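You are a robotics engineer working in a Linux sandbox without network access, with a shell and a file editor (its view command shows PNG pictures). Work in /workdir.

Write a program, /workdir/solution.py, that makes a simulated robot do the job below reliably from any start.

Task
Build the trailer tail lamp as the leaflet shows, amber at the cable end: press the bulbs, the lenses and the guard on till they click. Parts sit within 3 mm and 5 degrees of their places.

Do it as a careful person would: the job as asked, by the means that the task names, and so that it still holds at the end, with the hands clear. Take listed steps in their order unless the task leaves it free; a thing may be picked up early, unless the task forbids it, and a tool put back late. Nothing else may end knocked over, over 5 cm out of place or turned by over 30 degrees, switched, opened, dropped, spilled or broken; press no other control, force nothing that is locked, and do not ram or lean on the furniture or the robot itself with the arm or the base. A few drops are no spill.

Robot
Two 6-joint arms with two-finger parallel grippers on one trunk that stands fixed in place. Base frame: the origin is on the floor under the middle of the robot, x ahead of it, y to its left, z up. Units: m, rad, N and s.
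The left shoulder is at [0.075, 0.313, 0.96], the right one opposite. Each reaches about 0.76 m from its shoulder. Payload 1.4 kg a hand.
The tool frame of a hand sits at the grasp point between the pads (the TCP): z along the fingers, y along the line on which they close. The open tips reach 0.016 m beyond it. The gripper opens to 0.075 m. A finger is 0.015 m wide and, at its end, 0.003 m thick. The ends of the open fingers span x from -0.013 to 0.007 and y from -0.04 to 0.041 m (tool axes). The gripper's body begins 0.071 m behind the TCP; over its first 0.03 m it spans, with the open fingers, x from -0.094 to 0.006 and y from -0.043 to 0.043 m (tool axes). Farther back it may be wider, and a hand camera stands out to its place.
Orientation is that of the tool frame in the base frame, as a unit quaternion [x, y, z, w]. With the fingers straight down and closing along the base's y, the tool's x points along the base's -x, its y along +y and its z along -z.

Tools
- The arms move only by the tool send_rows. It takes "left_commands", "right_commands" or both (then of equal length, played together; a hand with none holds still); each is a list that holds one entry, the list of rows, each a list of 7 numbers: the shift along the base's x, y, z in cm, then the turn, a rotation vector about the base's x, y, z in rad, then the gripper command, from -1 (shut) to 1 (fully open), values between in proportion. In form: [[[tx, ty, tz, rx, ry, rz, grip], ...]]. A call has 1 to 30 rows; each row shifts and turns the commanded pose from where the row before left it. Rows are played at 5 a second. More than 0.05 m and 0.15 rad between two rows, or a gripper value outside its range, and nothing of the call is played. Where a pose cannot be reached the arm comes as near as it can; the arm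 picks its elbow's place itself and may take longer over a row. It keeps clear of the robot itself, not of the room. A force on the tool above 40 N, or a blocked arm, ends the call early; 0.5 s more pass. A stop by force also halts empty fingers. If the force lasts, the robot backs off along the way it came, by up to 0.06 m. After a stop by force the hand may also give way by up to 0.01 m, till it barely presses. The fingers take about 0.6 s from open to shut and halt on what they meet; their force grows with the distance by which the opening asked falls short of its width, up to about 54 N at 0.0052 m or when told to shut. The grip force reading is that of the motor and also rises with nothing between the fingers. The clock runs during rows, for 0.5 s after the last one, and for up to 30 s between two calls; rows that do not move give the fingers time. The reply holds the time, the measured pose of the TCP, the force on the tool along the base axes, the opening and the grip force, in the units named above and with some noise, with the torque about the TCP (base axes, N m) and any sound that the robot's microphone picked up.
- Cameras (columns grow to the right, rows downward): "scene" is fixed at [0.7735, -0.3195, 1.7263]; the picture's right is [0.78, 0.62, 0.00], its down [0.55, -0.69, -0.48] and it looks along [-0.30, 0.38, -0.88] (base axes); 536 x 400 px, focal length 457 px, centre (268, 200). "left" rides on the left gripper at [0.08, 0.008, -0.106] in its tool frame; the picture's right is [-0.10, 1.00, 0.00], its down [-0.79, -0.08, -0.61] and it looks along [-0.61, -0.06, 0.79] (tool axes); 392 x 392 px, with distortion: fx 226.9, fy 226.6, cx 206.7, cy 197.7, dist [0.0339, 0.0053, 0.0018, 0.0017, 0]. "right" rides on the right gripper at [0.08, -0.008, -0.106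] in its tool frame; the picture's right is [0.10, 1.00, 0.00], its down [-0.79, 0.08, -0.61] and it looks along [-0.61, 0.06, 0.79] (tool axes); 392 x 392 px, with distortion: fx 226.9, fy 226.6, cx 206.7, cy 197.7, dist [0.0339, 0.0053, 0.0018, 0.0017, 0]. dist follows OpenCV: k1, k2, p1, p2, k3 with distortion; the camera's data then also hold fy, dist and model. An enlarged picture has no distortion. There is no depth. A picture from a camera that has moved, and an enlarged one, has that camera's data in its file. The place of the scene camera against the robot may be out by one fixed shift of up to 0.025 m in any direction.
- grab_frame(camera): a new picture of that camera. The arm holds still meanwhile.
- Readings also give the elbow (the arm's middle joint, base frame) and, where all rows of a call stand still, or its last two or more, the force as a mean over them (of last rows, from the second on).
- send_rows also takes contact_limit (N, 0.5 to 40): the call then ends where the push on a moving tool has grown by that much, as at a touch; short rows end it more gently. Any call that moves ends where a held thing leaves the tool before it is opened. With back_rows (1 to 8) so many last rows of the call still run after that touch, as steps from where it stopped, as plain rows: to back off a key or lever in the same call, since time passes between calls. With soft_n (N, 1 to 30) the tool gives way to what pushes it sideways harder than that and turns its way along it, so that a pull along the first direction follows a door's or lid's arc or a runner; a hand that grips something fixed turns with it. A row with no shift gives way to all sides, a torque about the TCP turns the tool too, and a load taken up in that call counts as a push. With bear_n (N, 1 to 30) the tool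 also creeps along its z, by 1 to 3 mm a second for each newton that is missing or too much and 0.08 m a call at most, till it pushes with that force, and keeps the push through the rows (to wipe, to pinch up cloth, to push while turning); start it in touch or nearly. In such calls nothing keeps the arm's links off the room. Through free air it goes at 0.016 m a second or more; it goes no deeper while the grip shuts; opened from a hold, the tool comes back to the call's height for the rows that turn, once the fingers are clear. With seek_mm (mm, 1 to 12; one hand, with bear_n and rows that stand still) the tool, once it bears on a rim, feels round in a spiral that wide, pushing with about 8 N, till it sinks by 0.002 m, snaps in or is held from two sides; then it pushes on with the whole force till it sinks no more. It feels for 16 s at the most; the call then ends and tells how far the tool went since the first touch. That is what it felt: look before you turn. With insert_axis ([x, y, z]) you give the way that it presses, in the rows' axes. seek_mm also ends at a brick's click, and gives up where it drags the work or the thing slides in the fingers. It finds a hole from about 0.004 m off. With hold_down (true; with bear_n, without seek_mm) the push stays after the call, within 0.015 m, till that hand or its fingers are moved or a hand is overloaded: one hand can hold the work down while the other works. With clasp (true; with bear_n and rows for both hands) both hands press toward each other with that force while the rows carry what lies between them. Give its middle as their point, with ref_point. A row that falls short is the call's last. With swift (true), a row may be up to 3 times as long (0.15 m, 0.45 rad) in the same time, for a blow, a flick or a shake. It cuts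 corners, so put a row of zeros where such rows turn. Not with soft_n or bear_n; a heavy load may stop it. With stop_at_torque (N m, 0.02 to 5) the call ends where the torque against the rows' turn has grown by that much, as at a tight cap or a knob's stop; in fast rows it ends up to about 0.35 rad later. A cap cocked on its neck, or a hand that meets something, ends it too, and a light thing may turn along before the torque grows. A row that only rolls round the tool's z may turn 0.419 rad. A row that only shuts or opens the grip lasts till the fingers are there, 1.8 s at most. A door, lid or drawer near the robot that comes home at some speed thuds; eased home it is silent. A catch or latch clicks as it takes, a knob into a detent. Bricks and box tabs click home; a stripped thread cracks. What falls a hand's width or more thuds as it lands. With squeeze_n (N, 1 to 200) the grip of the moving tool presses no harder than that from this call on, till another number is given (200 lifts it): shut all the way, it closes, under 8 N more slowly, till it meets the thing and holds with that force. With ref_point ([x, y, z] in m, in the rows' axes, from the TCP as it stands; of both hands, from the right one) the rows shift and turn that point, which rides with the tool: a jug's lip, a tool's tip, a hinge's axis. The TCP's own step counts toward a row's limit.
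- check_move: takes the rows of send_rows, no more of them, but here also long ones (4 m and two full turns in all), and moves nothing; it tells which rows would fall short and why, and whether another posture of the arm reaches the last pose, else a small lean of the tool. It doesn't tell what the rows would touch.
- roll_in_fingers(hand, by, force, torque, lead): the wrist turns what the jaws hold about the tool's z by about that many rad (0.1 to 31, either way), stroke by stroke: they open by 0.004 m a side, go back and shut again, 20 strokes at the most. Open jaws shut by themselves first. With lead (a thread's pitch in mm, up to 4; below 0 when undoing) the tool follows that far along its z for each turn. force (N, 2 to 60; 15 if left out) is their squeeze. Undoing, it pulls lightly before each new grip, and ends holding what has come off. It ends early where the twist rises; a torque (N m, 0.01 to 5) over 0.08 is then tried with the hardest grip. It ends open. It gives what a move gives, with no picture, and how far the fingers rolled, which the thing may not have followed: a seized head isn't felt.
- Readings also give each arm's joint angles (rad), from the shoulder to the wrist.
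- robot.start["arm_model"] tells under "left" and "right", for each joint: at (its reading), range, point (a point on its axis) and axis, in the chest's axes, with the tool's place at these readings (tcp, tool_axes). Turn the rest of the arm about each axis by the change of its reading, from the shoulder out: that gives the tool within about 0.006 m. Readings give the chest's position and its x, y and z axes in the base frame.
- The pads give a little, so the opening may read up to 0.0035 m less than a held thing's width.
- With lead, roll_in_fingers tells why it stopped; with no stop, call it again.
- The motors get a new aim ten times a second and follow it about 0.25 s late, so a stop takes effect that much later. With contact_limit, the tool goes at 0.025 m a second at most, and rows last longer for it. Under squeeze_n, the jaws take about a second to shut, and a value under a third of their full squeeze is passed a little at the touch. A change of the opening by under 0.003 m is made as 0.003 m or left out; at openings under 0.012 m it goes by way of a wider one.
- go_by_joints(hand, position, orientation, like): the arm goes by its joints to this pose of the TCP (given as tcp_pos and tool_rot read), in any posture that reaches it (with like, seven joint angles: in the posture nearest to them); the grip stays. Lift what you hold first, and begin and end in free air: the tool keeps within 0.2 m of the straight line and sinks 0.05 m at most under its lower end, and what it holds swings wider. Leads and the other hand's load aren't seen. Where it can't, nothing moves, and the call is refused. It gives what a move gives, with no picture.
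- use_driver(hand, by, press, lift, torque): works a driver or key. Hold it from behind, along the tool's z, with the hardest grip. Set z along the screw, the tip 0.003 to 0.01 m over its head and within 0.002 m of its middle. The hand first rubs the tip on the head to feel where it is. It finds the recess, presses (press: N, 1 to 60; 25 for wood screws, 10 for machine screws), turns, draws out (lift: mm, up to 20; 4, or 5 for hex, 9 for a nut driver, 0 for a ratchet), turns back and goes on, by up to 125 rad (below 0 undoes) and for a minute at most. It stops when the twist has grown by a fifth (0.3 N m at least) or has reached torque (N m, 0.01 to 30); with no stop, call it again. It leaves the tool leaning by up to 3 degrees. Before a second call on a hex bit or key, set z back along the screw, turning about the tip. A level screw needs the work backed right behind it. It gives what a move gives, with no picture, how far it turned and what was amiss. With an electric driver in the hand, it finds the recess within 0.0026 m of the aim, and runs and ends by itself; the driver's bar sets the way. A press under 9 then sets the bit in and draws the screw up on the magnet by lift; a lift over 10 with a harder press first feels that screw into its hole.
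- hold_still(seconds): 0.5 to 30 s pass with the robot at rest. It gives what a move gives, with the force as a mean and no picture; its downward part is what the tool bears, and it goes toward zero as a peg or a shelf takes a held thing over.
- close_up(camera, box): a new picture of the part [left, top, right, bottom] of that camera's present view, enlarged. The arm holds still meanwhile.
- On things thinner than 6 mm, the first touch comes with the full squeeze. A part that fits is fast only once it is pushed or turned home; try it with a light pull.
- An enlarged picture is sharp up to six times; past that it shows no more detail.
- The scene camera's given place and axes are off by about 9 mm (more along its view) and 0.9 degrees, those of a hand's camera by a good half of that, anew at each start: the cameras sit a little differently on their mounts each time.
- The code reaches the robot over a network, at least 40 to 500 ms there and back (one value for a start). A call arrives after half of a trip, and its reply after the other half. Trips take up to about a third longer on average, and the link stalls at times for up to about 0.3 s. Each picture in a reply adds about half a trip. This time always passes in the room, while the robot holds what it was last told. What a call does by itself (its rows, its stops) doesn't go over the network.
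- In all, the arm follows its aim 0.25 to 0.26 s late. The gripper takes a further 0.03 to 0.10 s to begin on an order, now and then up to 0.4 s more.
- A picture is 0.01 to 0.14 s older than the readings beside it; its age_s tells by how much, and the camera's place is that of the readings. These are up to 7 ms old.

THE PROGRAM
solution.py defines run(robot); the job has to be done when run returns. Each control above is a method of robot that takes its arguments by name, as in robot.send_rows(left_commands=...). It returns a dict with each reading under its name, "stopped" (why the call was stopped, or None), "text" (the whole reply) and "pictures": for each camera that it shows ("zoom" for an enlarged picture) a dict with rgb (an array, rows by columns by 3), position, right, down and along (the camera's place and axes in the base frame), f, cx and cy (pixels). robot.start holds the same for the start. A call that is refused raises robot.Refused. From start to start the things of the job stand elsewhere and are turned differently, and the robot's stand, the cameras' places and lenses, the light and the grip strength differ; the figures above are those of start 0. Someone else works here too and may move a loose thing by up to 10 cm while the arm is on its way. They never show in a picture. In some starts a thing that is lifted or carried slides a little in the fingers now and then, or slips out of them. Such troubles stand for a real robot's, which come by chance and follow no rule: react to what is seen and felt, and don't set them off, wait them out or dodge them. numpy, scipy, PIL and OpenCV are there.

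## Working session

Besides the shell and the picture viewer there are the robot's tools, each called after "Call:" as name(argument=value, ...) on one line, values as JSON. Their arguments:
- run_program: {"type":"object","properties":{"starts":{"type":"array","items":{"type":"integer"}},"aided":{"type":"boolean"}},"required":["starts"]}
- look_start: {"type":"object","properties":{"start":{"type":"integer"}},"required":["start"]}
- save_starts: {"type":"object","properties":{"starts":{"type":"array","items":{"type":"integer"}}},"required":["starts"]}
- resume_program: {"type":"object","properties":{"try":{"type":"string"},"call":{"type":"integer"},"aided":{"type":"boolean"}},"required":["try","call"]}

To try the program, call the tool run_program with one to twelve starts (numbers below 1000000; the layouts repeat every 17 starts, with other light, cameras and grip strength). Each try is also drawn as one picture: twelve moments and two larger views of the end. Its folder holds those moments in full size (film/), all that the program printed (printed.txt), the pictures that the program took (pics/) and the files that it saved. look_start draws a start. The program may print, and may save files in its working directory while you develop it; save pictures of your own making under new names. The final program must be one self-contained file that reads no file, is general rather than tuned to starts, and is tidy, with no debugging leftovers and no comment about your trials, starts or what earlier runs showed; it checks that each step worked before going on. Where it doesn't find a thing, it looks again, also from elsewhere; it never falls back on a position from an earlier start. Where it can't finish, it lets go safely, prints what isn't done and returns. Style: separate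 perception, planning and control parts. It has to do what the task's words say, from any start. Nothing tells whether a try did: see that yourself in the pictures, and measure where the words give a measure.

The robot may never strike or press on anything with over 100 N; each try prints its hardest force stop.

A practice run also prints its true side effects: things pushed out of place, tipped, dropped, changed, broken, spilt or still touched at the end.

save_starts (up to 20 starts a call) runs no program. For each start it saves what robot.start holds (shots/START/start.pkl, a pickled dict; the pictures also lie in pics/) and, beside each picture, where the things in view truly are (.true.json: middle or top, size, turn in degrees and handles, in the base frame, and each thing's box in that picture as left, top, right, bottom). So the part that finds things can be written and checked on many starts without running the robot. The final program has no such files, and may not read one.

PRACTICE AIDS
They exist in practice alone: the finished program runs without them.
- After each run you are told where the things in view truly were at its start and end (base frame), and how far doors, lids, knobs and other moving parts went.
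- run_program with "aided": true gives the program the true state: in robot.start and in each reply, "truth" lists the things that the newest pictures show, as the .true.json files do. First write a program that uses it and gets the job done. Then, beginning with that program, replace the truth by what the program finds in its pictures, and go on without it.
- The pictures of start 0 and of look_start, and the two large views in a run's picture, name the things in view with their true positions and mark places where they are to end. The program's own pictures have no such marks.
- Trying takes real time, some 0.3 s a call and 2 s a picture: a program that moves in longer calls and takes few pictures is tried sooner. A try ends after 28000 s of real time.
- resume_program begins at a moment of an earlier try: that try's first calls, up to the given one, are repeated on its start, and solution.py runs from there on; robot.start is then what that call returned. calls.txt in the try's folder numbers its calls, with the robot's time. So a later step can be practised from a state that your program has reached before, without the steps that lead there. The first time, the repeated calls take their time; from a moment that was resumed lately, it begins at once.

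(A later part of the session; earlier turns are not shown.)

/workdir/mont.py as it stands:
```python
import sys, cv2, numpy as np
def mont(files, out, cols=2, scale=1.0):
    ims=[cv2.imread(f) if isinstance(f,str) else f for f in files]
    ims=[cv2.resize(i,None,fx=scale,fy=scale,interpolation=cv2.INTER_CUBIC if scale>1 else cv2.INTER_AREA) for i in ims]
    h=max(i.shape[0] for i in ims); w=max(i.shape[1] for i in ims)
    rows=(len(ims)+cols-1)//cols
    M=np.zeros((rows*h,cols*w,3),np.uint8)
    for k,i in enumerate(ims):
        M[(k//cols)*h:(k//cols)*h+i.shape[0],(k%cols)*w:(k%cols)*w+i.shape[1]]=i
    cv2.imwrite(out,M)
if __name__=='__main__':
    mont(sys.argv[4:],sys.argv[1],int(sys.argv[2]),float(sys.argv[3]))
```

```bash
cd /workdir; cat > dev/core.py <<'EOF'
import numpy as np, cv2, pickle
from scipy.spatial.transform import Rotation as Rot
np.set_printoptions(precision=4,suppress=True,linewidth=170)
def rx(a): c,s=np.cos(a),np.sin(a); return np.array([[1,0,0],[0,c,-s],[0,s,c]])
def ry(a): c,s=np.cos(a),np.sin(a); return np.array([[c,0,s],[0,1,0],[-s,0,c]])
def rz(a): c,s=np.cos(a),np.sin(a); return np.array([[c,-s,0],[s,c,0],[0,0,1]])
def T(R=np.eye(3),p=(0,0,0)):
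    M=np.eye(4);M[:3,:3]=R;M[:3,3]=p;return M
def inv(M): return T(M[:3,:3].T,-M[:3,:3].T@M[:3,3])
def tf(M,P): return np.asarray(P)@M[:3,:3].T+M[:3,3]
def rv(R): return Rot.from_matrix(R).as_rotvec()
def ex(v): return Rot.from_rotvec(v).as_matrix()
def hand_rot(az,tilt): return rz(az)@ry(np.pi-tilt)
BASE={'left':np.array([.06,.3,.96]),'right':np.array([.06,-.3,.96])}
R0,L1,L2,L3,A2,TOOL=.02,.264,.25224,.074,.2402,np.array([.044,0,.1663])
LO=np.array([-2.583,-1.536,.035,-1.536,-1.536,-2.059]);HI=np.array([3.019,2.059,3.054,1.536,1.536,2.059])
def fk(side,q):
    # q: azimuth, shoulder, elbow, pitch, yaw, roll
    A=rz(q[0]);p=BASE[side]+A@[R0,0,0]
    p=p+A@ry(q[1])@[0,0,L1]+A@ry(q[1]+q[2]-A2)@[0,0,L2]
    B=A@ry(q[1]+q[2]+q[3]);p=p+B@[0,0,L3]
    B=B@rx(q[4])@rz(q[5])
    return T(B,p+B@TOOL)
def ik(side,M):
    R=M[:3,:3];W=M[:3,3]-R@TOOL-BASE[side]
    az=np.arctan2(W[1],W[0]);R=rz(-az)@R
    yaw=-np.arcsin(np.clip(R[1,2],-1,1));a=np.arctan2(R[0,2],R[2,2])%(2*np.pi);roll=np.arctan2(R[1,0],R[1,1])
    x=np.hypot(W[0],W[1])-R0-L3*np.sin(a);z=W[2]-L3*np.cos(a)
    c=(x*x+z*z-L1*L1-L2*L2)/(2*L1*L2)
    if abs(c)>1: return None
    e=np.arccos(c);s=np.arctan2(x,z)-np.arctan2(L2*np.sin(e),L1+L2*np.cos(e))
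    return np.array([az,s,e+A2,a-s-e-A2,yaw,roll])
def ok(q,m=0.03): return q is not None and (q[1:]>LO[1:]+m).all() and (q[1:]<HI[1:]-m).all()
def read_pose(r,side): return T(Rot.from_quat(r[side+'_tool_rot']).as_matrix(),r[side+'_tcp_pos'])
class Cam:
    def __init__(s,p):
        s.rgb=p.get('rgb');R=np.array([p['right'],p['down'],p['along']],float).T
        u,_,v=np.linalg.svd(R);s.M=T(u@v,p['position']);s.fx=p['f'];s.fy=p.get('fy',p['f']);s.cx=p['cx'];s.cy=p['cy'];s.d=p.get('dist')
    def px(s,C):
        x=C[...,0]/C[...,2];y=C[...,1]/C[...,2]
        if s.d is not None:
            k1,k2,p1,p2,k3=s.d;r=x*x+y*y;g=1+r*(k1+r*(k2+r*k3))
            x,y=x*g+2*p1*x*y+p2*(r+2*x*x),y*g+p1*(r+2*y*y)+2*p2*x*y
        return np.stack([s.fx*x+s.cx,s.fy*y+s.cy],-1)
    def proj(s,P,M=None): return s.px(tf(inv(s.M if M is None else M),P))
    def ray(s,uv):
        uv=np.asarray(uv,float).reshape(-1,2)
        K=np.array([[s.fx,0,s.cx],[0,s.fy,s.cy],[0,0,1]])
        n=cv2.undistortPoints(uv[:,None],K,None if s.d is None else np.array(s.d))[:,0]
        return np.c_[n,np.ones(len(n))]
    def plane(s,uv,z,M=None):
        M=s.M if M is None else M
        d=s.ray(uv)@M[:3,:3].T;return M[:3,3]+d*((z-M[2,3])/d[:,2])[:,None]
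class Rig:
    def __init__(s,robot):
        s.r=robot;s.last=robot.start;s.cmd={k:read_pose(robot.start,k) for k in BASE};s.grip={k:1. for k in BASE};s.log=[];s.meas={k:s.cmd[k].copy() for k in BASE};s.j={k:robot.start[k+'_joint angles'] for k in BASE}
        s.truth=robot.start.get('truth')
    def note(s,r):
        for k in BASE:
            if k+'_tcp_pos' in r: s.meas[k]=read_pose(r,k);s.j[k]=r[k+'_joint angles']
        if 'truth' in r: s.truth=r['truth']
        if 'time_s' in r: s.last=r
        return r
    def move(s,side,M,step=.03,turn=.12,extra=0,**kw):
        C=s.cmd[side];d=M[:3,3]-C[:3,3];w=rv(M[:3,:3]@C[:3,:3].T)
        n=int(max(1,np.ceil(np.linalg.norm(d)/step),np.ceil(np.linalg.norm(w)/turn)))
        rows=[[*(d/n*100),*(w/n),s.grip[side]]]*n+[[0,0,0,0,0,0,s.grip[side]]]*extra
        for i in range(0,len(rows),30):
            r=s.note(s.r.send_rows(**{side+'_commands':[[[float(v) for v in x] for x in rows[i:i+30]]]},**kw))
            if r['stopped']:
                print('STOP',r['stopped']);s.cmd[side]=s.meas[side].copy();return r
        s.cmd[side]=M.copy();return r
    def jaws(s,side,g,**kw):
        s.grip[side]=g;return s.note(s.r.send_rows(**{side+'_commands':[[[0,0,0,0,0,0,g]]]},**kw))
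    def pic(s,cam,box=None,tag=''):
        r=s.r.grab_frame(camera=cam) if box is None else s.r.close_up(camera=cam,box=[int(round(b)) for b in box])
        s.note(r);p=r['pictures'][cam if box is None else 'zoom']
        s.log.append(dict(cam=cam,tag=tag,box=box,pic=p,meas={k:v.copy() for k,v in s.meas.items()},cmd={k:v.copy() for k,v in s.cmd.items()},j=dict(s.j),truth=s.truth,last={k:v for k,v in s.last.items() if k not in('pictures','truth','arm_model')}))
        return Cam(p)
    def zoom_at(s,cam,C,P,half,tag=''):
        u=C.proj(np.array(P));h,w=C.rgb.shape[:2];hw=half*w/h
        x=np.clip(u[0],hw,w-hw);y=np.clip(u[1],half,h-half)
        return s.pic(cam,[x-hw,y-half,x+hw,y+half],tag)
    def save(s): pickle.dump(s.log,open('log.pkl','wb'))
def thing(truth,name): return [t for t in truth if name in t['name']]
EOF
python3 - <<'EOF'
import sys;sys.path.insert(0,'/workdir/dev')
from core import *
for s in (0,3,9):
  st=pickle.load(open(f'/workdir/shots/{s}/start.pkl','rb'))
  for side in BASE:
    M=read_pose(st,side);q=ik(side,M);print(side,q,st['arm_model'][side]['at'],np.abs(fk(side,q)-M).max())
    C=Cam(st['pictures'][side]);X=inv(M)@C.M;print('  ',X[:3,3],rv(X[:3,:3]),C.fx,C.fy,C.cx,C.cy,C.d)
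EOF
cat > solution.py <<'EOF'
import sys;sys.path.insert(0,'/workdir/dev')
from core import *
def run(robot):
    g=Rig(robot);rng=np.random.default_rng(1)
    h=thing(g.truth,'housing')[0];c=np.array(h['centre']);a=np.radians(h['yaw']);u=np.array([np.cos(a),np.sin(a),0])
    park={k:T(hand_rot(sg*1.3,0),BASE[k]+[.08,sg*.27,.04]) for k,sg in(('left',1),('right',-1))}
    for k in BASE: g.move(k,park[k])
    C=g.pic('scene')
    for t in (-.13,-.07,0,.07,.13): g.zoom_at('scene',C,c+u*t,34,'hous')
    for n in ('guard',):
        x=thing(g.truth,n)[0];b=np.radians(x['yaw'])
        for t in (-.13,0,.13): g.zoom_at('scene',C,np.array(x['centre'])+t*np.array([np.cos(b),np.sin(b),0]),34,n)
    for n in ('refl','bulb','white lens','red lens'): g.zoom_at('scene',C,thing(g.truth,n)[-1]['centre'],34,n)
    for side in BASE:
        if np.linalg.norm((c-BASE[side])[:2])>.62: continue
        n=0
        while n<22:
            p=c+u*rng.uniform(-.12,.12)+[*rng.uniform(-.04,.04,2),rng.uniform(.08,.16)]
            d=p-BASE[side];M=T(hand_rot(np.arctan2(d[1],d[0])+rng.uniform(-1.5,1.5),rng.uniform(-.35,.5)),p)
            q=ik(side,M)
            if not ok(q,.08) or q[2]<.6: continue
            g.move(side,M,extra=1);n+=1
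            C=g.pic(side,tag='cal')
            if n%3==0: g.zoom_at(side,C,c+u*(.016+.066*(rng.integers(4)-1.5))+[0,0,.01],60,'calz')
            if n%4==0:
                S=g.pic('scene');g.zoom_at('scene',S,p+[0,0,.06],60,'hand')
        g.move(side,T(hand_rot(0,0),BASE[side]+[.3,0,0]));g.move(side,park[side])
    g.save()
EOF
```

```text
left [ 0.7199  0.0683  1.6126  1.4569 -0.0073  0.718 ] [-0.71925, 0.06772, 0.0, 1.61286, 1.4563, 1.57813, -0.71733] 1.1102230246251565e-16
   [ 0.0796  0.0085 -0.1066] [-0.4974 -0.5477  1.602 ] 226.9 226.6 206.7 197.7 [0.0339 0.0053 0.0018 0.0017 0.    ]
right [-0.4347  0.1001  1.8072  1.2372  0.008  -0.4307] [-0.43476, 0.10071, 0.0, 1.80659, 1.23796, 1.57987, -0.43179] 2.220446049250313e-16
   [ 0.0792 -0.0082 -0.1053] [-0.532 -0.483  1.415] 226.9 226.6 206.7 197.7 [0.0339 0.0053 0.0018 0.0017 0.    ]
left [-0.931   0.6165  1.0848  1.4331  0.0104 -0.9251] [0.93096, 0.61593, 0.0, 1.08559, 1.43309, 1.56032, 0.9266] 4.753142324176451e-16
   [ 0.0797  0.0087 -0.1066] [-0.4958 -0.5454  1.6022] 226.9 226.6 206.7 197.7 [0.0339 0.0053 0.0018 0.0017 0.    ]
right [-0.3592 -0.0557  1.9597  1.2353 -0.0052 -0.3672] [-0.35901, -0.0562, 0.0, 1.95948, 1.23482, 1.56556, -0.36844] 3.3306690738754696e-16
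   [ 0.0791 -0.0081 -0.1055] [-0.5338 -0.4834  1.4156] 226.9 226.6 206.7 197.7 [0.0339 0.0053 0.0018 0.0017 0.    ]
left [-0.357   0.3447  1.4986  1.2992  0.0089 -0.353 ] [0.35779, 0.34383, 0.0, 1.49924, 1.2994, 1.56347, 0.35395] 4.215378046623641e-16
   [ 0.0798  0.0084 -0.1067] [-0.4981 -0.5466  1.6022] 226.9 226.6 206.7 197.7 [0.0339 0.0053 0.0018 0.0017 0.    ]
right [ 0.501   0.2068  1.5095  1.4249 -0.0089  0.499 ] [0.50143, 0.20612, 0.0, 1.51076, 1.42332, 1.56172, 0.49951] 2.220446049250313e-16
   [ 0.0793 -0.0079 -0.1052] [-0.5343 -0.484   1.4161] 226.9 226.6 206.7 197.7 [0.0339 0.0053 0.0018 0.0017 0.    ]
```

Call:
run_program(starts=[0,9,1], aided=true)

```text
start 0: the program ran to its end; ended at 140 s after 141 calls; force stops 0; side effects: none; picture: runs/004_start0/film.png
truly, at the start (base frame, m): tail lamp housing middle [0.447, 0.146, 0.757], turned -47.0 degrees; reflector middle [0.525, 0.489, 0.751], turned -58.0 degrees; reflector middle [0.284, 0.591, 0.751], turned 8.0 degrees; reflector middle [0.408, 0.361, 0.751], turned 56.0 degrees; reflector middle [0.35, 0.416, 0.751], turned 67.0 degrees; amber bulb middle [0.365, 0.027, 0.75], turned 163.0 degrees; amber lens middle [0.645, -0.171, 0.763], turned -83.0 degrees; clear bulb middle [0.271, 0.19, 0.75], turned -65.0 degrees; red lens middle [0.739, -0.074, 0.763], turned 46.0 degrees; clear bulb middle [0.389, -0.02, 0.75], turned -113.0 degrees; red lens middle [0.65, -0.053, 0.763], turned -137.0 degrees; clear bulb middle [0.303, 0.08, 0.75], turned 131.0 degrees; white lens middle [0.682, 0.059, 0.763], turned -64.0 degrees; stone guard middle [0.542, 0.213, 0.771], turned 143.0 degrees
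truly, at the end (base frame, m): tail lamp housing middle [0.447, 0.146, 0.757], turned -47.0 degrees; reflector middle [0.525, 0.489, 0.751], turned -58.0 degrees; reflector middle [0.284, 0.591, 0.751], turned 8.0 degrees; reflector middle [0.408, 0.361, 0.751], turned 56.0 degrees; reflector middle [0.35, 0.416, 0.751], turned 67.0 degrees; amber bulb middle [0.365, 0.027, 0.75], turned 163.0 degrees; amber lens middle [0.645, -0.171, 0.763], turned -83.0 degrees; clear bulb middle [0.271, 0.19, 0.75], turned -65.0 degrees; red lens middle [0.739, -0.074, 0.763], turned 46.0 degrees; clear bulb middle [0.389, -0.02, 0.75], turned -113.0 degrees; red lens middle [0.65, -0.053, 0.763], turned -137.0 degrees; clear bulb middle [0.303, 0.08, 0.75], turned 131.0 degrees; white lens middle [0.682, 0.059, 0.763], turned -64.0 degrees; stone guard middle [0.542, 0.213, 0.771], turned 143.0 degrees; carb cleaner can middle [0.29, 0.941, 0.838], turned -36.0 degrees

start 9: the program ran to its end; ended at 147 s after 141 calls; force stops 0; side effects: none; picture: runs/004_start9/film.png
truly, at the start (base frame, m): tail lamp housing middle [0.446, 0.087, 0.757], turned -94.0 degrees; reflector middle [0.32, 0.251, 0.751], turned -35.0 degrees; reflector middle [0.602, 0.324, 0.751], turned -48.0 degrees; reflector middle [0.461, 0.396, 0.751], turned -17.0 degrees; reflector middle [0.525, 0.321, 0.751], turned -82.0 degrees; amber bulb middle [0.262, 0.012, 0.75], turned -110.0 degrees; amber lens middle [0.428, -0.269, 0.763], turned 174.0 degrees; clear bulb middle [0.246, 0.159, 0.75], turned -169.0 degrees; red lens middle [0.574, -0.367, 0.763], turned -102.0 degrees; clear bulb middle [0.33, -0.13, 0.75], turned -126.0 degrees; red lens middle [0.454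, -0.182, 0.763], turned -7.0 degrees; clear bulb middle [0.257, -0.046, 0.75], turned -132.0 degrees; white lens middle [0.608, -0.118, 0.763], turned -36.0 degrees; stone guard middle [0.567, 0.097, 0.771], turned -82.0 degrees
truly, at the end (base frame, m): tail lamp housing middle [0.446, 0.087, 0.757], turned -94.0 degrees; reflector middle [0.32, 0.251, 0.751], turned -35.0 degrees; reflector middle [0.602, 0.324, 0.751], turned -48.0 degrees; reflector middle [0.461, 0.396, 0.751], turned -17.0 degrees; reflector middle [0.525, 0.321, 0.751], turned -82.0 degrees; amber lens middle [0.428, -0.269, 0.763], turned 174.0 degrees; red lens middle [0.574, -0.367, 0.763], turned -102.0 degrees; clear bulb middle [0.33, -0.13, 0.75], turned -126.0 degrees; red lens middle [0.454, -0.182, 0.763], turned -7.0 degrees; white lens middle [0.608, -0.118, 0.763], turned -36.0 degrees; stone guard middle [0.567, 0.097, 0.771], turned -82.0 degrees

start 1: the program ran to its end; ended at 98 s after 78 calls; force stops 0; side effects: none; picture: runs/004_start1/film.png
truly, at the start (base frame, m): tail lamp housing middle [0.38, -0.26, 0.757], turned -90.0 degrees; reflector middle [0.611, -0.034, 0.751], turned -84.0 degrees; reflector middle [0.495, 0.183, 0.751], turned 17.0 degrees; reflector middle [0.385, 0.023, 0.751], turned -139.0 degrees; reflector middle [0.546, 0.043, 0.751], turned -126.0 degrees; amber bulb middle [0.221, -0.308, 0.75], turned 55.0 degrees; amber lens middle [0.269, -0.526, 0.763], turned 44.0 degrees; clear bulb middle [0.292, -0.164, 0.75], turned -170.0 degrees; red lens middle [0.394, -0.639, 0.763], turned 19.0 degrees; clear bulb middle [0.252, -0.443, 0.75], turned -70.0 degrees; red lens middle [0.405, -0.537, 0.763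], turned 84.0 degrees; clear bulb middle [0.199, -0.215, 0.75], turned 89.0 degrees; white lens middle [0.533, -0.516, 0.763], turned -148.0 degrees; stone guard middle [0.501, -0.304, 0.771], turned 94.0 degrees; end cover middle [0.385, 0.655, 0.755], turned -90.0 degrees; leaflet middle [0.729, -0.353, 0.873], turned -95.0 degrees
truly, at the end (base frame, m): tail lamp housing middle [0.38, -0.26, 0.757], turned -90.0 degrees; reflector middle [0.611, -0.034, 0.751], turned -84.0 degrees; reflector middle [0.495, 0.183, 0.751], turned 17.0 degrees; reflector middle [0.385, 0.023, 0.751], turned -139.0 degrees; reflector middle [0.546, 0.043, 0.751], turned -126.0 degrees; amber lens middle [0.269, -0.526, 0.763], turned 44.0 degrees; red lens middle [0.394, -0.639, 0.763], turned 19.0 degrees; clear bulb middle [0.252, -0.443, 0.75], turned -70.0 degrees; red lens middle [0.405, -0.537, 0.763], turned 84.0 degrees; clear bulb middle [0.199, -0.215, 0.75], turned 89.0 degrees; white lens middle [0.533, -0.516, 0.763], turned -148.0 degrees; stone guard middle [0.501, -0.304, 0.771], turned 94.0 degrees; end cover middle [0.385, 0.655, 0.755], turned -90.0 degrees
```

```bash
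ls /workdir/runs
```

```text
002_start0
003_start0
004_start0
004_start1
004_start9
```

```bash
cd /workdir; cat > dev/show.py <<'EOF'
import sys,pickle,cv2;sys.path.insert(0,'/workdir');sys.path.insert(0,'/workdir/dev')
from mont import mont
def load(run): return pickle.load(open(f'/workdir/runs/{run}/log.pkl','rb'))
def bgr(e): return cv2.cvtColor(e['pic']['rgb'],cv2.COLOR_RGB2BGR)
if __name__=='__main__':
    L=load(sys.argv[1]);tags=sys.argv[2].split(',')
    ims=[]
    for i,e in enumerate(L):
        if e['tag'] in tags or str(i) in tags:
            im=bgr(e).copy();cv2.putText(im,str(i),(4,16),0,.6,(0,255,0),2);ims.append(im)
    mont(ims,'/workdir/v/a.png',int(sys.argv[3]),float(sys.argv[4]))
EOF
python3 dev/show.py 004_start9 hous,guard,refl,bulb,"white lens","red lens" 3 1
```

```text
(no output)
```

View /workdir/v/a.png

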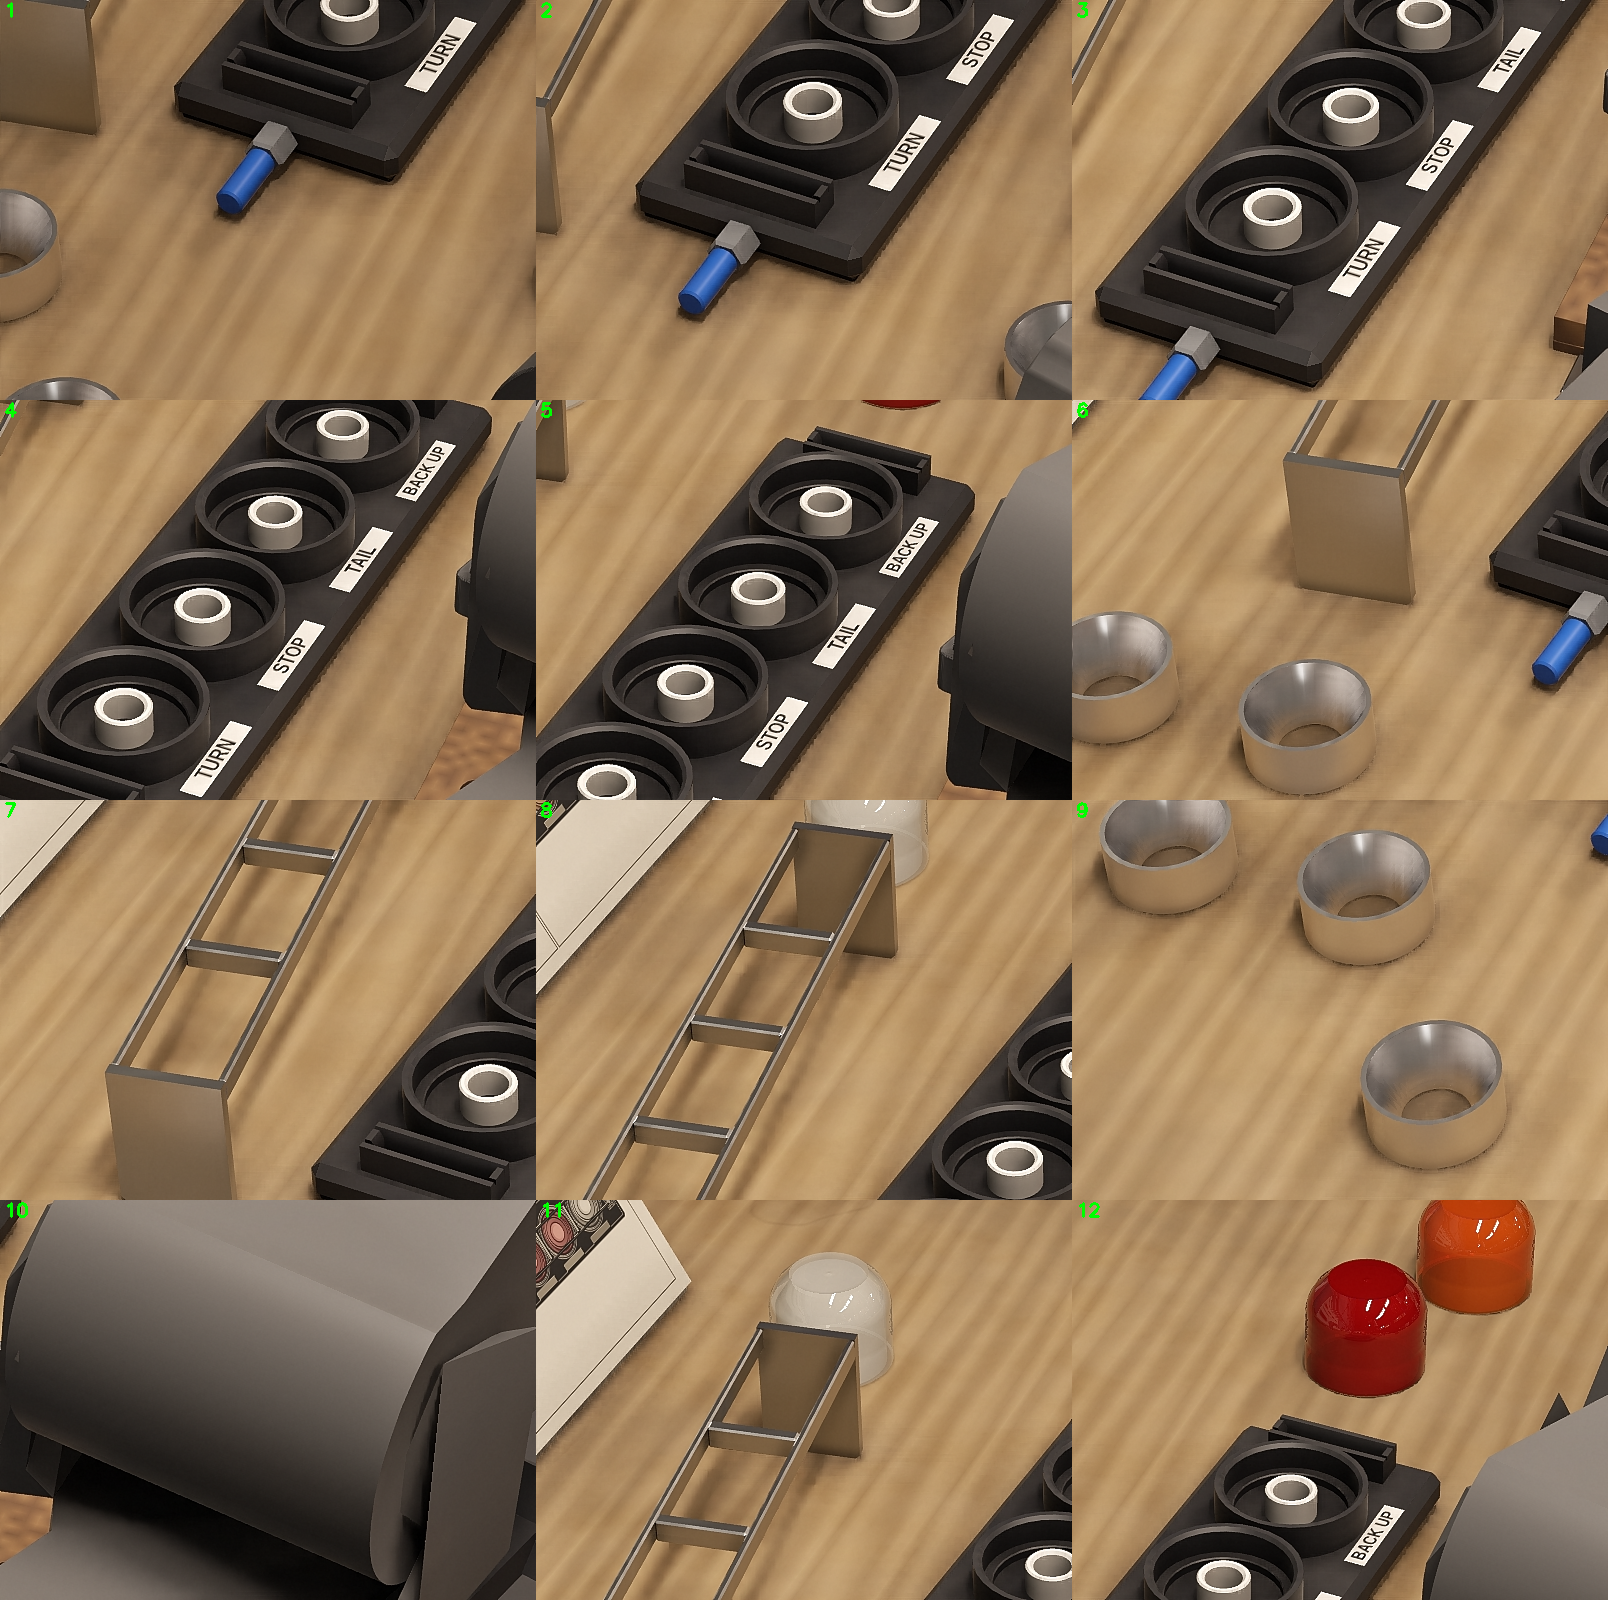

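```bash
cd /workdir; python3 dev/show.py 004_start1 hand 3 1; cp v/a.png v/b.png;  python3 dev/show.py 004_start1 calz 4 1
```

```text
(no output)
```

View /workdir/v/b.png

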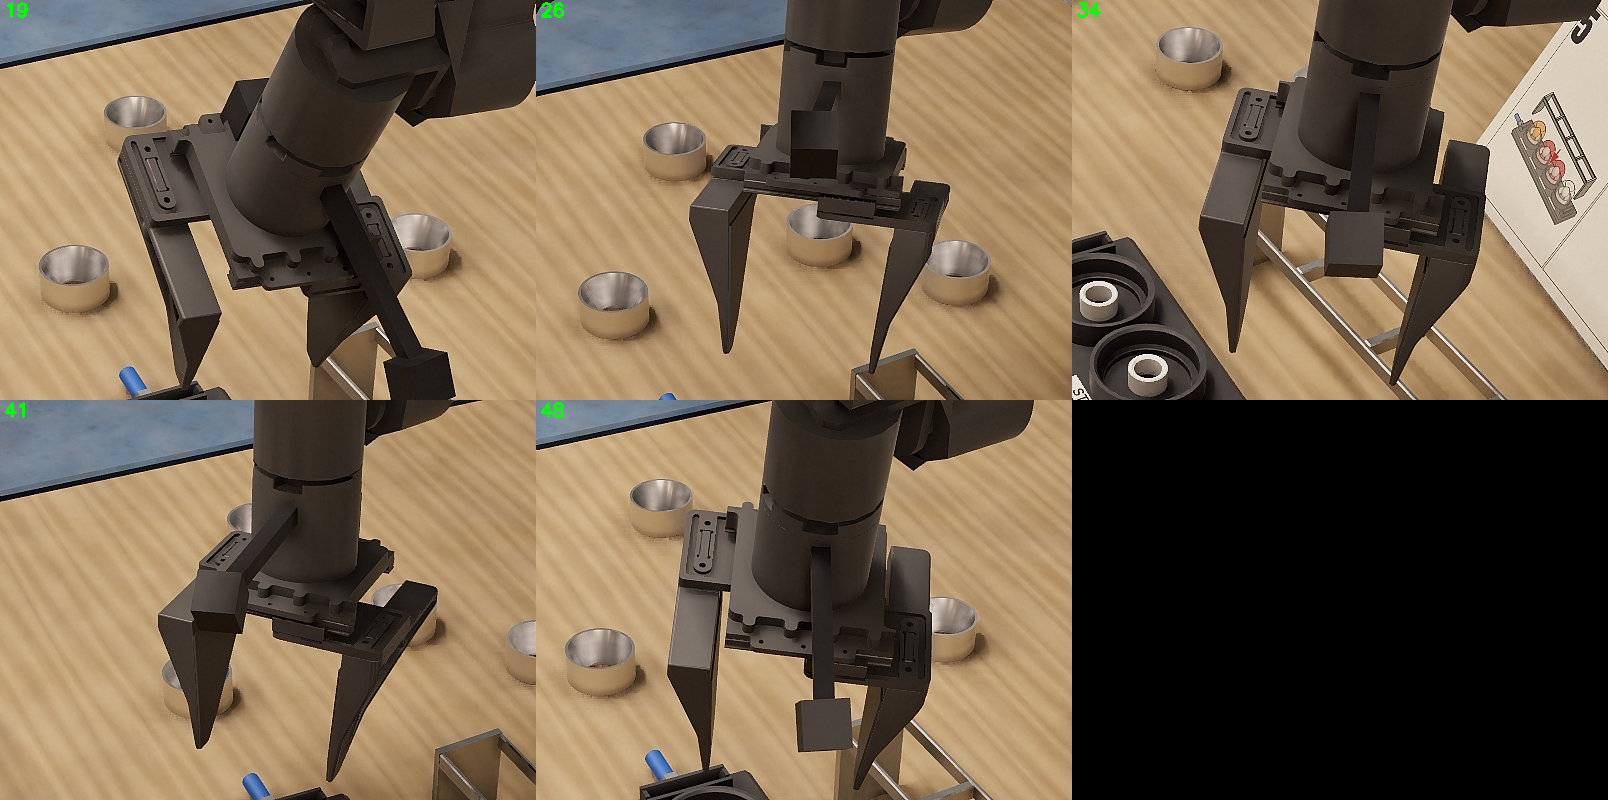

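View /workdir/v/a.png

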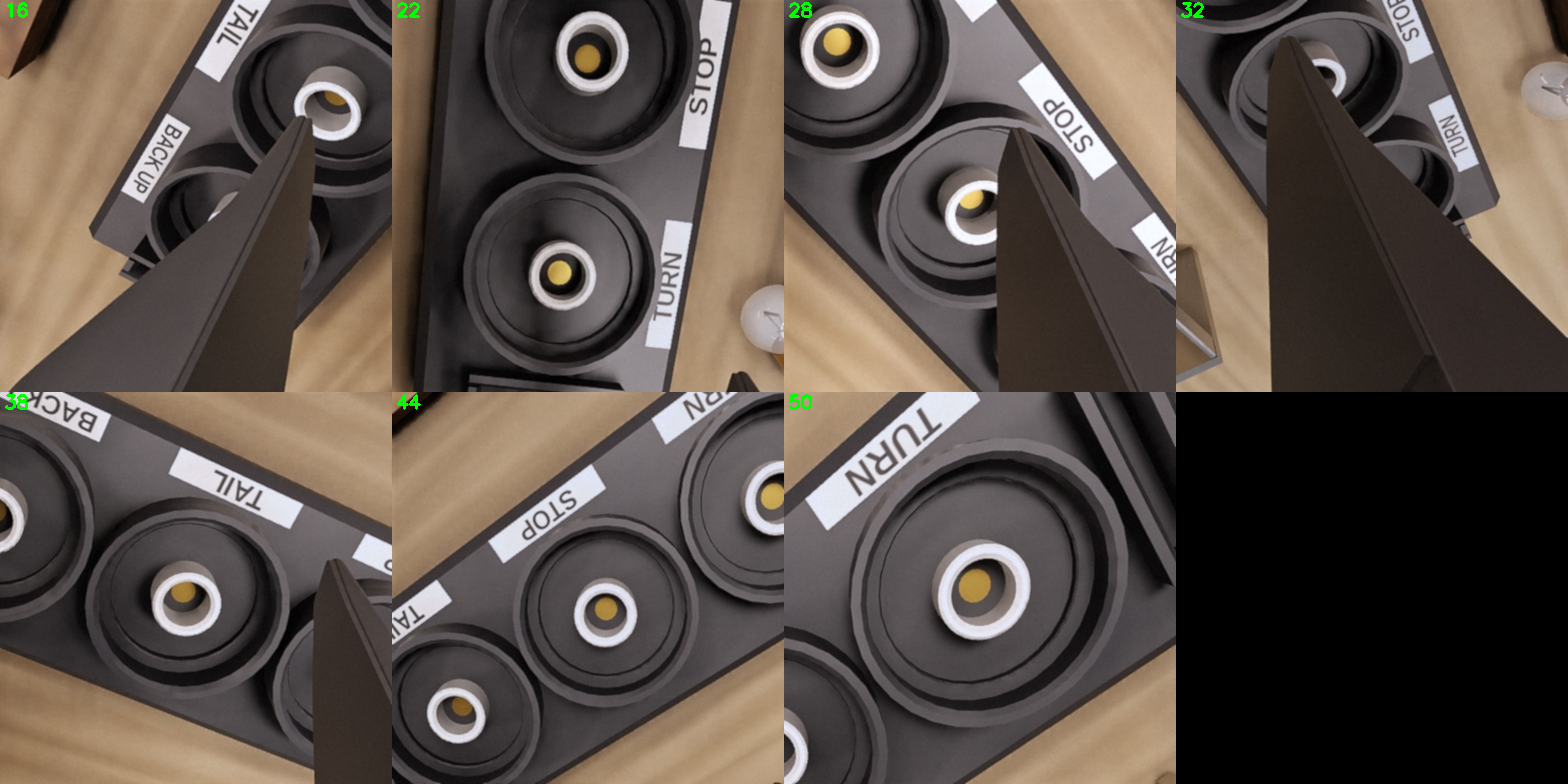

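```bash
cd /workdir; cat > dev/t1.py <<'EOF'
from show import *
from core import *
L=load('004_start0');h=thing(L[0]['truth'],'housing')[0]
H=T(rz(np.radians(h['yaw'])),[*h['centre'][:2],.74])
ims=[]
for i in (1,3,5):
    C=Cam(L[i]['pic'])
    xs=np.arange(-.2,.22,.00025);ys=np.arange(.06,-.08,-.00025)
    X,Y=np.meshgrid(xs,ys);P=tf(H,np.stack([X,Y,0*X+.014],-1));uv=C.proj(P).astype(np.float32)
    im=cv2.remap(bgr(L[i]),uv[...,0],uv[...,1],cv2.INTER_CUBIC)
    ims.append(im)
im=ims[1].copy()
for k in (0,2):
    m=im.sum(2)==0;im[m]=ims[k][m]
im=(255*(im/255.)**.6).astype(np.uint8)
for x in np.arange(-.2,.221,.02):
    u=int((x+.2)/.00025);cv2.line(im,(u,0),(u,20),(0,255,0));cv2.putText(im,'%d'%round(x*1000),(u,35),0,.45,(0,255,0))
for y in np.arange(-.08,.061,.01):
    u=int((.06-y)/.00025);cv2.line(im,(0,u),(20,u),(0,255,0));cv2.putText(im,'%d'%round(y*1000),(22,u),0,.45,(0,255,0))
cv2.imwrite('/workdir/v/a.png',im)
EOF
cd dev; python3 t1.py
```

```text
(no output)
```

View /workdir/v/a.png

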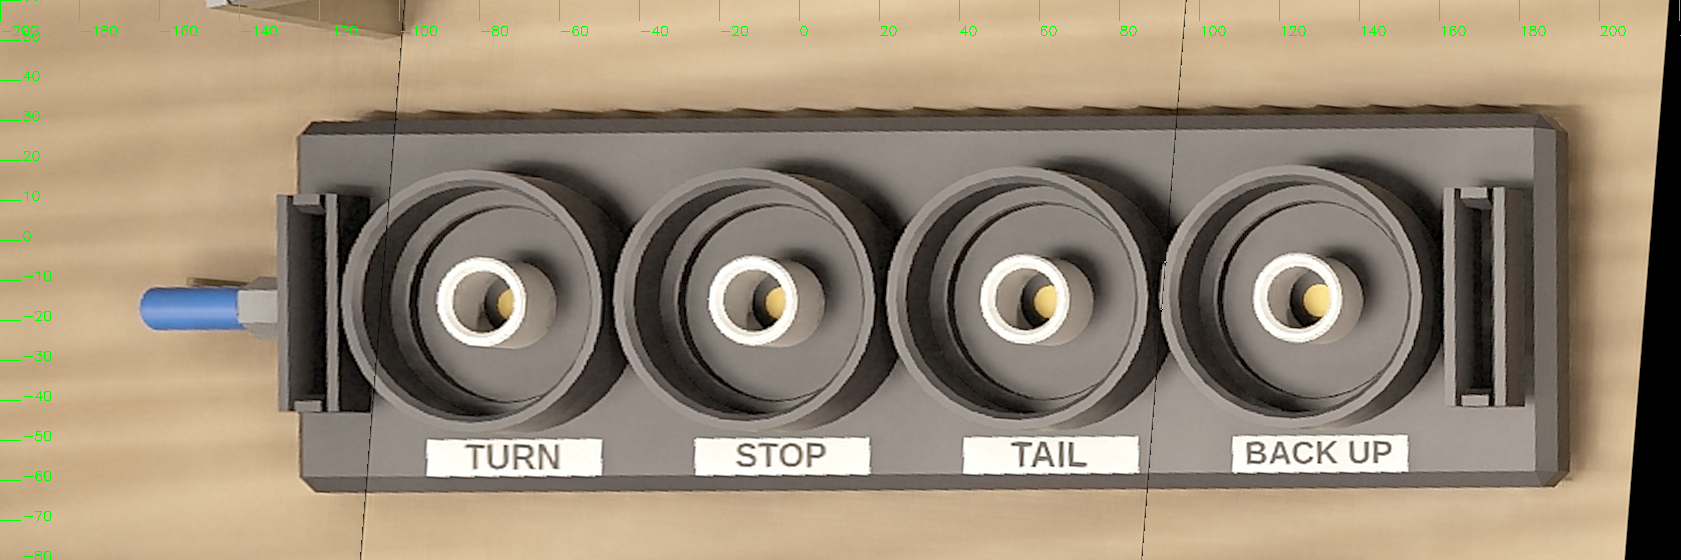

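```bash
cd /workdir/dev; cat > edge.py <<'EOF'
from core import *
from scipy.optimize import least_squares
from scipy.spatial import ConvexHull
def circle(c,r,n,pol):
    a=np.arange(n)*2*np.pi/n;e=np.c_[np.cos(a),np.sin(a),0*a]
    return np.c_[np.array(c)+r*e,np.c_[-e[:,1],e[:,0],0*a],pol*e]
def seg(a,b,n,side=(0,0,0)):
    a=np.array(a,float);b=np.array(b,float);t=(np.arange(n)+.5)/n*.9+.05;d=(b-a)/np.linalg.norm(b-a)
    return np.c_[a+t[:,None]*(b-a),np.tile(d,(n,1)),np.tile(side,(n,1))]
def rect(x0,x1,y0,y1,z,nx,ny,pol):
    return np.r_[seg((x0,y0,z),(x1,y0,z),nx,(0,-pol,0)),seg((x0,y1,z),(x1,y1,z),nx,(0,pol,0)),seg((x0,y0,z),(x0,y1,z),ny,(-pol,0,0)),seg((x1,y0,z),(x1,y1,z),ny,(pol,0,0))]
def solid(P): return np.unique(np.round(ConvexHull(P).equations,7),axis=0)
def cyl(c,r,z0,z1,n=16):
    a=np.arange(n)*2*np.pi/n;return np.array([[c[0]+r*np.cos(t),c[1]+r*np.sin(t),z] for t in a for z in (z0,z1)])
def box(x0,x1,y0,y1,z0,z1): return np.array([[x,y,z] for x in(x0,x1) for y in(y0,y1) for z in(z0,z1)])
def hidden(P,eye,solids,eps=.0015):
    D=eye-P;L=np.linalg.norm(D,axis=1);D=D/L[:,None];h=np.zeros(len(P),bool)
    for E in solids:
        a=P@E[:,:3].T+E[:,3];b=D@E[:,:3].T;b=np.where(abs(b)<1e-9,1e-9,b);t=-a/b
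        t0=np.where(b<0,t,-9).max(1);t1=np.where(b>0,t,9).min(1)
        h|=(t1>np.maximum(t0,0)+eps)&(t0<L)
    return h
def fingers(w,m=.002):
    out=[box(-.094,.008,-.08,.08,-.12,-.066)]
    for s in(1,-1):
        y=w/2
        out.append(np.array([[x,s*(y+dy),z] for z,xs,ys in((.016+m,(-.008-m,.005+m),(-m,.004+m)),(-.07,(-.075,.006+m),(-m,.03))) for x in xs for dy in ys]))
    return out
def gray(rgb): return np.sqrt(cv2.cvtColor(rgb,cv2.COLOR_RGB2GRAY).astype(np.float32)/255)
def search(G,uv,n,pol,R,step=.5,wid=1.5):
    s=np.arange(-R-2,R+2.01,step);t=np.c_[-n[:,1],n[:,0]];prof=0
    for k in(-wid,0,wid):
        Q=(uv[:,None]+s[None,:,None]*n[:,None]+k*t[:,None]).astype(np.float32)
        prof=prof+cv2.remap(G,Q[...,0],Q[...,1],cv2.INTER_LINEAR,borderMode=cv2.BORDER_REPLICATE)/3
    prof=cv2.GaussianBlur(prof,(0,1),.7/step) if prof.ndim==2 else cv2.GaussianBlur(prof,(0,1),.7/step)
    g=(prof[:,2:]-prof[:,:-2])/(2*step);s=s[1:-1]
    if g.ndim==3: g=np.linalg.norm(g,axis=2)
    else: g=np.where(pol[:,None]==0,abs(g),g*pol[:,None])
    pk=(g[:,1:-1]>=g[:,:-2])&(g[:,1:-1]>g[:,2:])
    sc=np.where(pk,np.maximum(g[:,1:-1],0)**.7*np.exp(-.5*(s[1:-1]/(.6*R+.5))**2),0)
    i=sc.argmax(1)+1;j=np.arange(len(uv));a,b,c=g[j,i-1],g[j,i],g[j,i+1]
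    off=s[i]+step*np.clip(.5*(a-c)/np.minimum(a-2*b+c,-1e-9),-1,1)
    return off,np.where(sc.max(1)>0,b,0)
def image_edges(C,X,E):
    P=tf(X,E[:,:3]);uv=C.px(P);t=C.px(P+1e-4*E[:,3:6]@X[:3,:3].T)-uv;t/=np.linalg.norm(t,axis=1)[:,None]+1e-12
    n=np.c_[-t[:,1],t[:,0]];b=C.px(P+1e-4*E[:,6:9]@X[:3,:3].T)-uv
    h,w=C.rgb.shape[:2];ok=(P[:,2]>.02)&(uv[:,0]>3)&(uv[:,0]<w-4)&(uv[:,1]>3)&(uv[:,1]<h-4)&(np.hypot(P[:,0],P[:,1])<1.6*P[:,2])
    return uv,n,np.sign((b*n).sum(1)),ok
def delta(x): return T(ex(x[3:6]),x[:3])
D0=dict(zp=.016,lx=.022,ly0=-.044,ly1=-.034,zs=.030,rs=.011,ri=.008,zi=.029,zw=.030,rw=.0325,rwi=.029,px=.156,py=.043,ox=.16,oy=.047,zo=.012,sx0=.1385,sx1=.1535,sy=.027,zsl=.030,zc=.016,rc=.0045)
WELLS=[-.102,-.034,.034,.102]
def housing(d):
    E=[];N=[]
    def add(n,e): E.append(e);N.extend([n]*len(e))
    for x in WELLS:
        add('label',rect(x-d['lx'],x+d['lx'],d['ly0'],d['ly1'],d['zp'],10,4,-1))
        add('so',circle((x,0,d['zs']),d['rs'],24,-1));add('si',circle((x,0,d['zi']),d['ri'],16,1))
        add('wo',circle((x,0,d['zw']),d['rw'],36,-1));add('wi',circle((x,0,d['zw']),d['rwi'],36,1))
    add('pt',rect(-d['px'],d['px'],-d['py'],d['py'],d['zp'],30,8,0))
    add('po',rect(-d['ox'],d['ox'],-d['oy'],d['oy'],d['zo'],40,10,1))
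    for s in(1,-1):
        a,b=sorted((s*d['sx0'],s*d['sx1']));add('slot',np.r_[seg((a,-d['sy'],d['zsl']),(a,d['sy'],d['zsl']),8),seg((b,-d['sy'],d['zsl']),(b,d['sy'],d['zsl']),8),seg((a,d['sy'],d['zsl']),(b,d['sy'],d['zsl']),2),seg((a,-d['sy'],d['zsl']),(b,-d['sy'],d['zsl']),2)])
    return np.concatenate(E),np.array(N)
def hsolids(d):
    return [solid(cyl((x,0),d['rw'],0,d['zw']-.002)) for x in WELLS]+[solid(box(*sorted((s*d['sx0'],s*d['sx1'])),-d['sy'],d['sy'],0,d['zsl']-.0005)) for s in(1,-1)]
def hvis(E,N,eye,d):
    v=~hidden(E[:,:3],eye,hsolids(d));near=((eye-E[:,:3])[:,:2]*E[:,6:8]).sum(1)>0
    v&=~((N=='po')&near)
    return v
def coarse(C,G,X,E,vis,R):
    # shift search on oriented gradients
    uv,n,pol,ok=image_edges(C,X,E);ok&=vis&(pol!=0);uv,n=uv[ok],(n*pol[:,None])[ok]
    sg=max(1,C.fx/X[2,3]*.0009);Gs=cv2.GaussianBlur(G,(0,0),sg);gx=cv2.Sobel(Gs,-1,1,0);gy=cv2.Sobel(Gs,-1,0,1)
    gx=np.pad(gx,R+1);gy=np.pad(gy,R+1);S=0
    for (u,v),(a,b) in zip(np.round(uv).astype(int),n):
        S=S+a*gx[v+1:v+2*R+2,u+1:u+2*R+2]+b*gy[v+1:v+2*R+2,u+1:u+2*R+2]
    j,i=np.unravel_index(S.argmax(),S.shape);c=uv.mean(0);r=C.ray([c,c+[i-R,j-R]]);r/=np.linalg.norm(r,axis=1)[:,None]
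    return T(ex(np.cross(r[0],r[1])))@X,S.max()
def fit(C,G,X,E,vis,Rs=(8,5,3,2,2)):
    for R in Rs:
        uv,n,pol,ok=image_edges(C,X,E);ok&=vis;e=E[ok];uv,n,pol=uv[ok],n[ok],pol[ok]
        off,st=search(G,uv,n,pol,R);tg=uv+off[:,None]*n;w=np.clip(st/.03,0,1)
        f=lambda x:np.r_[w*(((C.px(tf(X@delta(x),e[:,:3]))-tg)*n).sum(1)-x[6]*pol),x[:3]*30,x[3:6]*5]
        x=least_squares(f,np.zeros(7),loss='cauchy',f_scale=R*.2,x_scale=[.001]*3+[.01]*3+[1]).x;X=X@delta(x)
    r=f(x)[:-6]
    return X,dict(ok=ok,tg=tg,n=n,w=w,pol=pol,res=r,bias=x[6],inl=((abs(r)<.7*w)&(w>.3)).mean())
def draw(C,X,E,vis,k=2,col=(0,255,0),im=None):
    if im is None: im=cv2.resize((255*(cv2.cvtColor(C.rgb,cv2.COLOR_RGB2BGR)/255.)**.7).astype(np.uint8),None,fx=k,fy=k,interpolation=cv2.INTER_CUBIC)
    uv,n,pol,ok=image_edges(C,X,E)
    for u in uv[ok&vis]: cv2.circle(im,tuple(np.round(((u+.5)*k-.5)*16).astype(int)),16,col,-1,cv2.LINE_AA,4)
    return im
def true_housing(truth):
    h=thing(truth,'housing')[0];return T(rz(np.radians(h['yaw'])),[*h['centre'][:2],.74])@T(p=[.02,0,0])
EOF
cat > t2.py <<'EOF'
from show import *
from edge import *
d=dict(D0);V=[]
for run in ('004_start0','004_start9','004_start1'):
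    L=load(run);H=true_housing(L[0]['truth']);corr=None
    for i,e in enumerate(L):
        if e['tag'] not in('hous','cal','calz'): continue
        C=Cam(e['pic']);G=gray(C.rgb);X=inv(C.M)@H;E,N=housing(d)
        vis=hvis(E,N,inv(X)[:3,3],d)
        if e['tag']=='calz': X=corr@X
        if e['cam']!='scene':
            X0=X
            vis_=lambda X:vis&~hidden(tf(inv(e['meas'][e['cam']])@C.M@X,E[:,:3]),(inv(e['meas'][e['cam']])@C.M)[:3,3],[solid(p) for p in fingers(.075)])
        else: vis_=lambda X:vis
        uv,n,pol,ok=image_edges(C,X,E)
        if (ok&vis_(X)).sum()<150: corr=np.eye(4);continue
        if e['tag']!='calz': X,_=coarse(C,G,X,E,vis_(X),130 if e['tag']=='hous' else 30)
        X,info=fit(C,G,X,E,vis_(X),(10,6,4) if e['tag']=='cal' else (16,10,6));v=vis_(X);X,info=fit(C,G,X,E,v,(3,2,2))
        if e['tag']=='cal': corr=X@inv(inv(C.M)@H)
        V.append(dict(run=run,i=i,C=C,G=G,X=X,vis=v,tag=e['tag'],inl=info['inl']))
    print(run,[(v['i'],round(v['inl'],2)) for v in V if v['run']==run])
pickle.dump(V,open('/tmp/V.pkl','wb'))
E,N=housing(d)
mont([draw(v['C'],v['X'],E,v['vis'],1.5) for v in V if v['tag']!='cal'][::5][:6],'/workdir/v/a.png',3,1)
EOF
time python3 t2.py | sed 's/np.float64//g'
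```

```text
004_start0 [(1, (0.41)), (2, (0.44)), (3, (0.47)), (4, (0.47)), (5, (0.52)), (13, (0.61)), (14, (0.69)), (15, (0.53)), (16, (0.42)), (17, (0.68)), (20, (0.73)), (21, (0.7)), (22, (0.44)), (23, (0.68)), (24, (0.82)), (27, (0.73)), (28, (0.4)), (29, (0.66)), (30, (0.71)), (31, (0.59)), (32, (0.34)), (35, (0.25)), (36, (0.64)), (37, (0.79)), (38, (0.58)), (39, (0.63)), (42, (0.63)), (43, (0.27)), (44, (0.17)), (45, (0.73)), (46, (0.7)), (49, (0.35)), (51, (0.64)), (52, (0.62)), (53, (0.51)), (54, (0.58)), (55, (0.35)), (56, (0.63)), (59, (0.62)), (60, (0.57)), (61, (0.36)), (62, (0.59)), (63, (0.54)), (66, (0.57)), (67, (0.37)), (68, (0.59)), (69, (0.6)), (70, (0.54)), (71, (0.35)), (74, (0.56)), (75, (0.58)), (76, (0.52)), (77, (0.35)), (78, (0.54)), (81, (0.56)), (82, (0.59)), (83, (0.4)), (84, (0.64)), (85, (0.57)), (88, (0.56)), (89, (0.34)), (90, (0.53))]
004_start9 [(1, (0.5)), (2, (0.45)), (3, (0.44)), (4, (0.42)), (5, (0.43)), (13, (0.61)), (14, (0.69)), (15, (0.54)), (16, (0.33)), (17, (0.64)), (20, (0.79)), (21, (0.69)), (22, (0.47)), (23, (0.5)), (24, (0.64)), (27, (0.64)), (28, (0.49)), (29, (0.67)), (30, (0.65)), (31, (0.72)), (35, (0.54)), (36, (0.72)), (37, (0.63)), (38, (0.41)), (39, (0.73)), (42, (0.7)), (43, (0.62)), (45, (0.68)), (46, (0.64)), (49, (0.71)), (50, (0.55)), (51, (0.71)), (52, (0.62)), (53, (0.55)), (54, (0.64)), (55, (0.4)), (56, (0.59)), (59, (0.57)), (60, (0.66)), (61, (0.39)), (62, (0.7)), (63, (0.6)), (66, (0.71)), (67, (0.48)), (68, (0.74)), (69, (0.73)), (70, (0.57)), (71, (0.42)), (74, (0.6)), (75, (0.57)), (76, (0.71)), (77, (0.55)), (78, (0.56)), (81, (0.53)), (82, (0.65)), (83, (0.41)), (84, (0.72)), (85, (0.68)), (88, (0.6)), (89, (0.48)), (90, (0.63))]
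004_start1 [(1, (0.04)), (2, (0.05)), (3, (0.03)), (4, (0.02)), (5, (0.03)), (13, (0.71)), (14, (0.67)), (15, (0.72)), (16, (0.52)), (17, (0.42)), (20, (0.26)), (21, (0.71)), (22, (0.53)), (23, (0.67)), (24, (0.3)), (27, (0.75)), (28, (0.56)), (29, (0.69)), (30, (0.64)), (31, (0.74)), (35, (0.29)), (36, (0.28)), (37, (0.7)), (38, (0.52)), (39, (0.43)), (42, (0.66)), (43, (0.71)), (44, (0.61)), (45, (0.81)), (46, (0.27)), (49, (0.69)), (50, (0.52)), (51, (0.66))]
real	0m11.193s
user	0m10.539s
sys	0m0.749s
```

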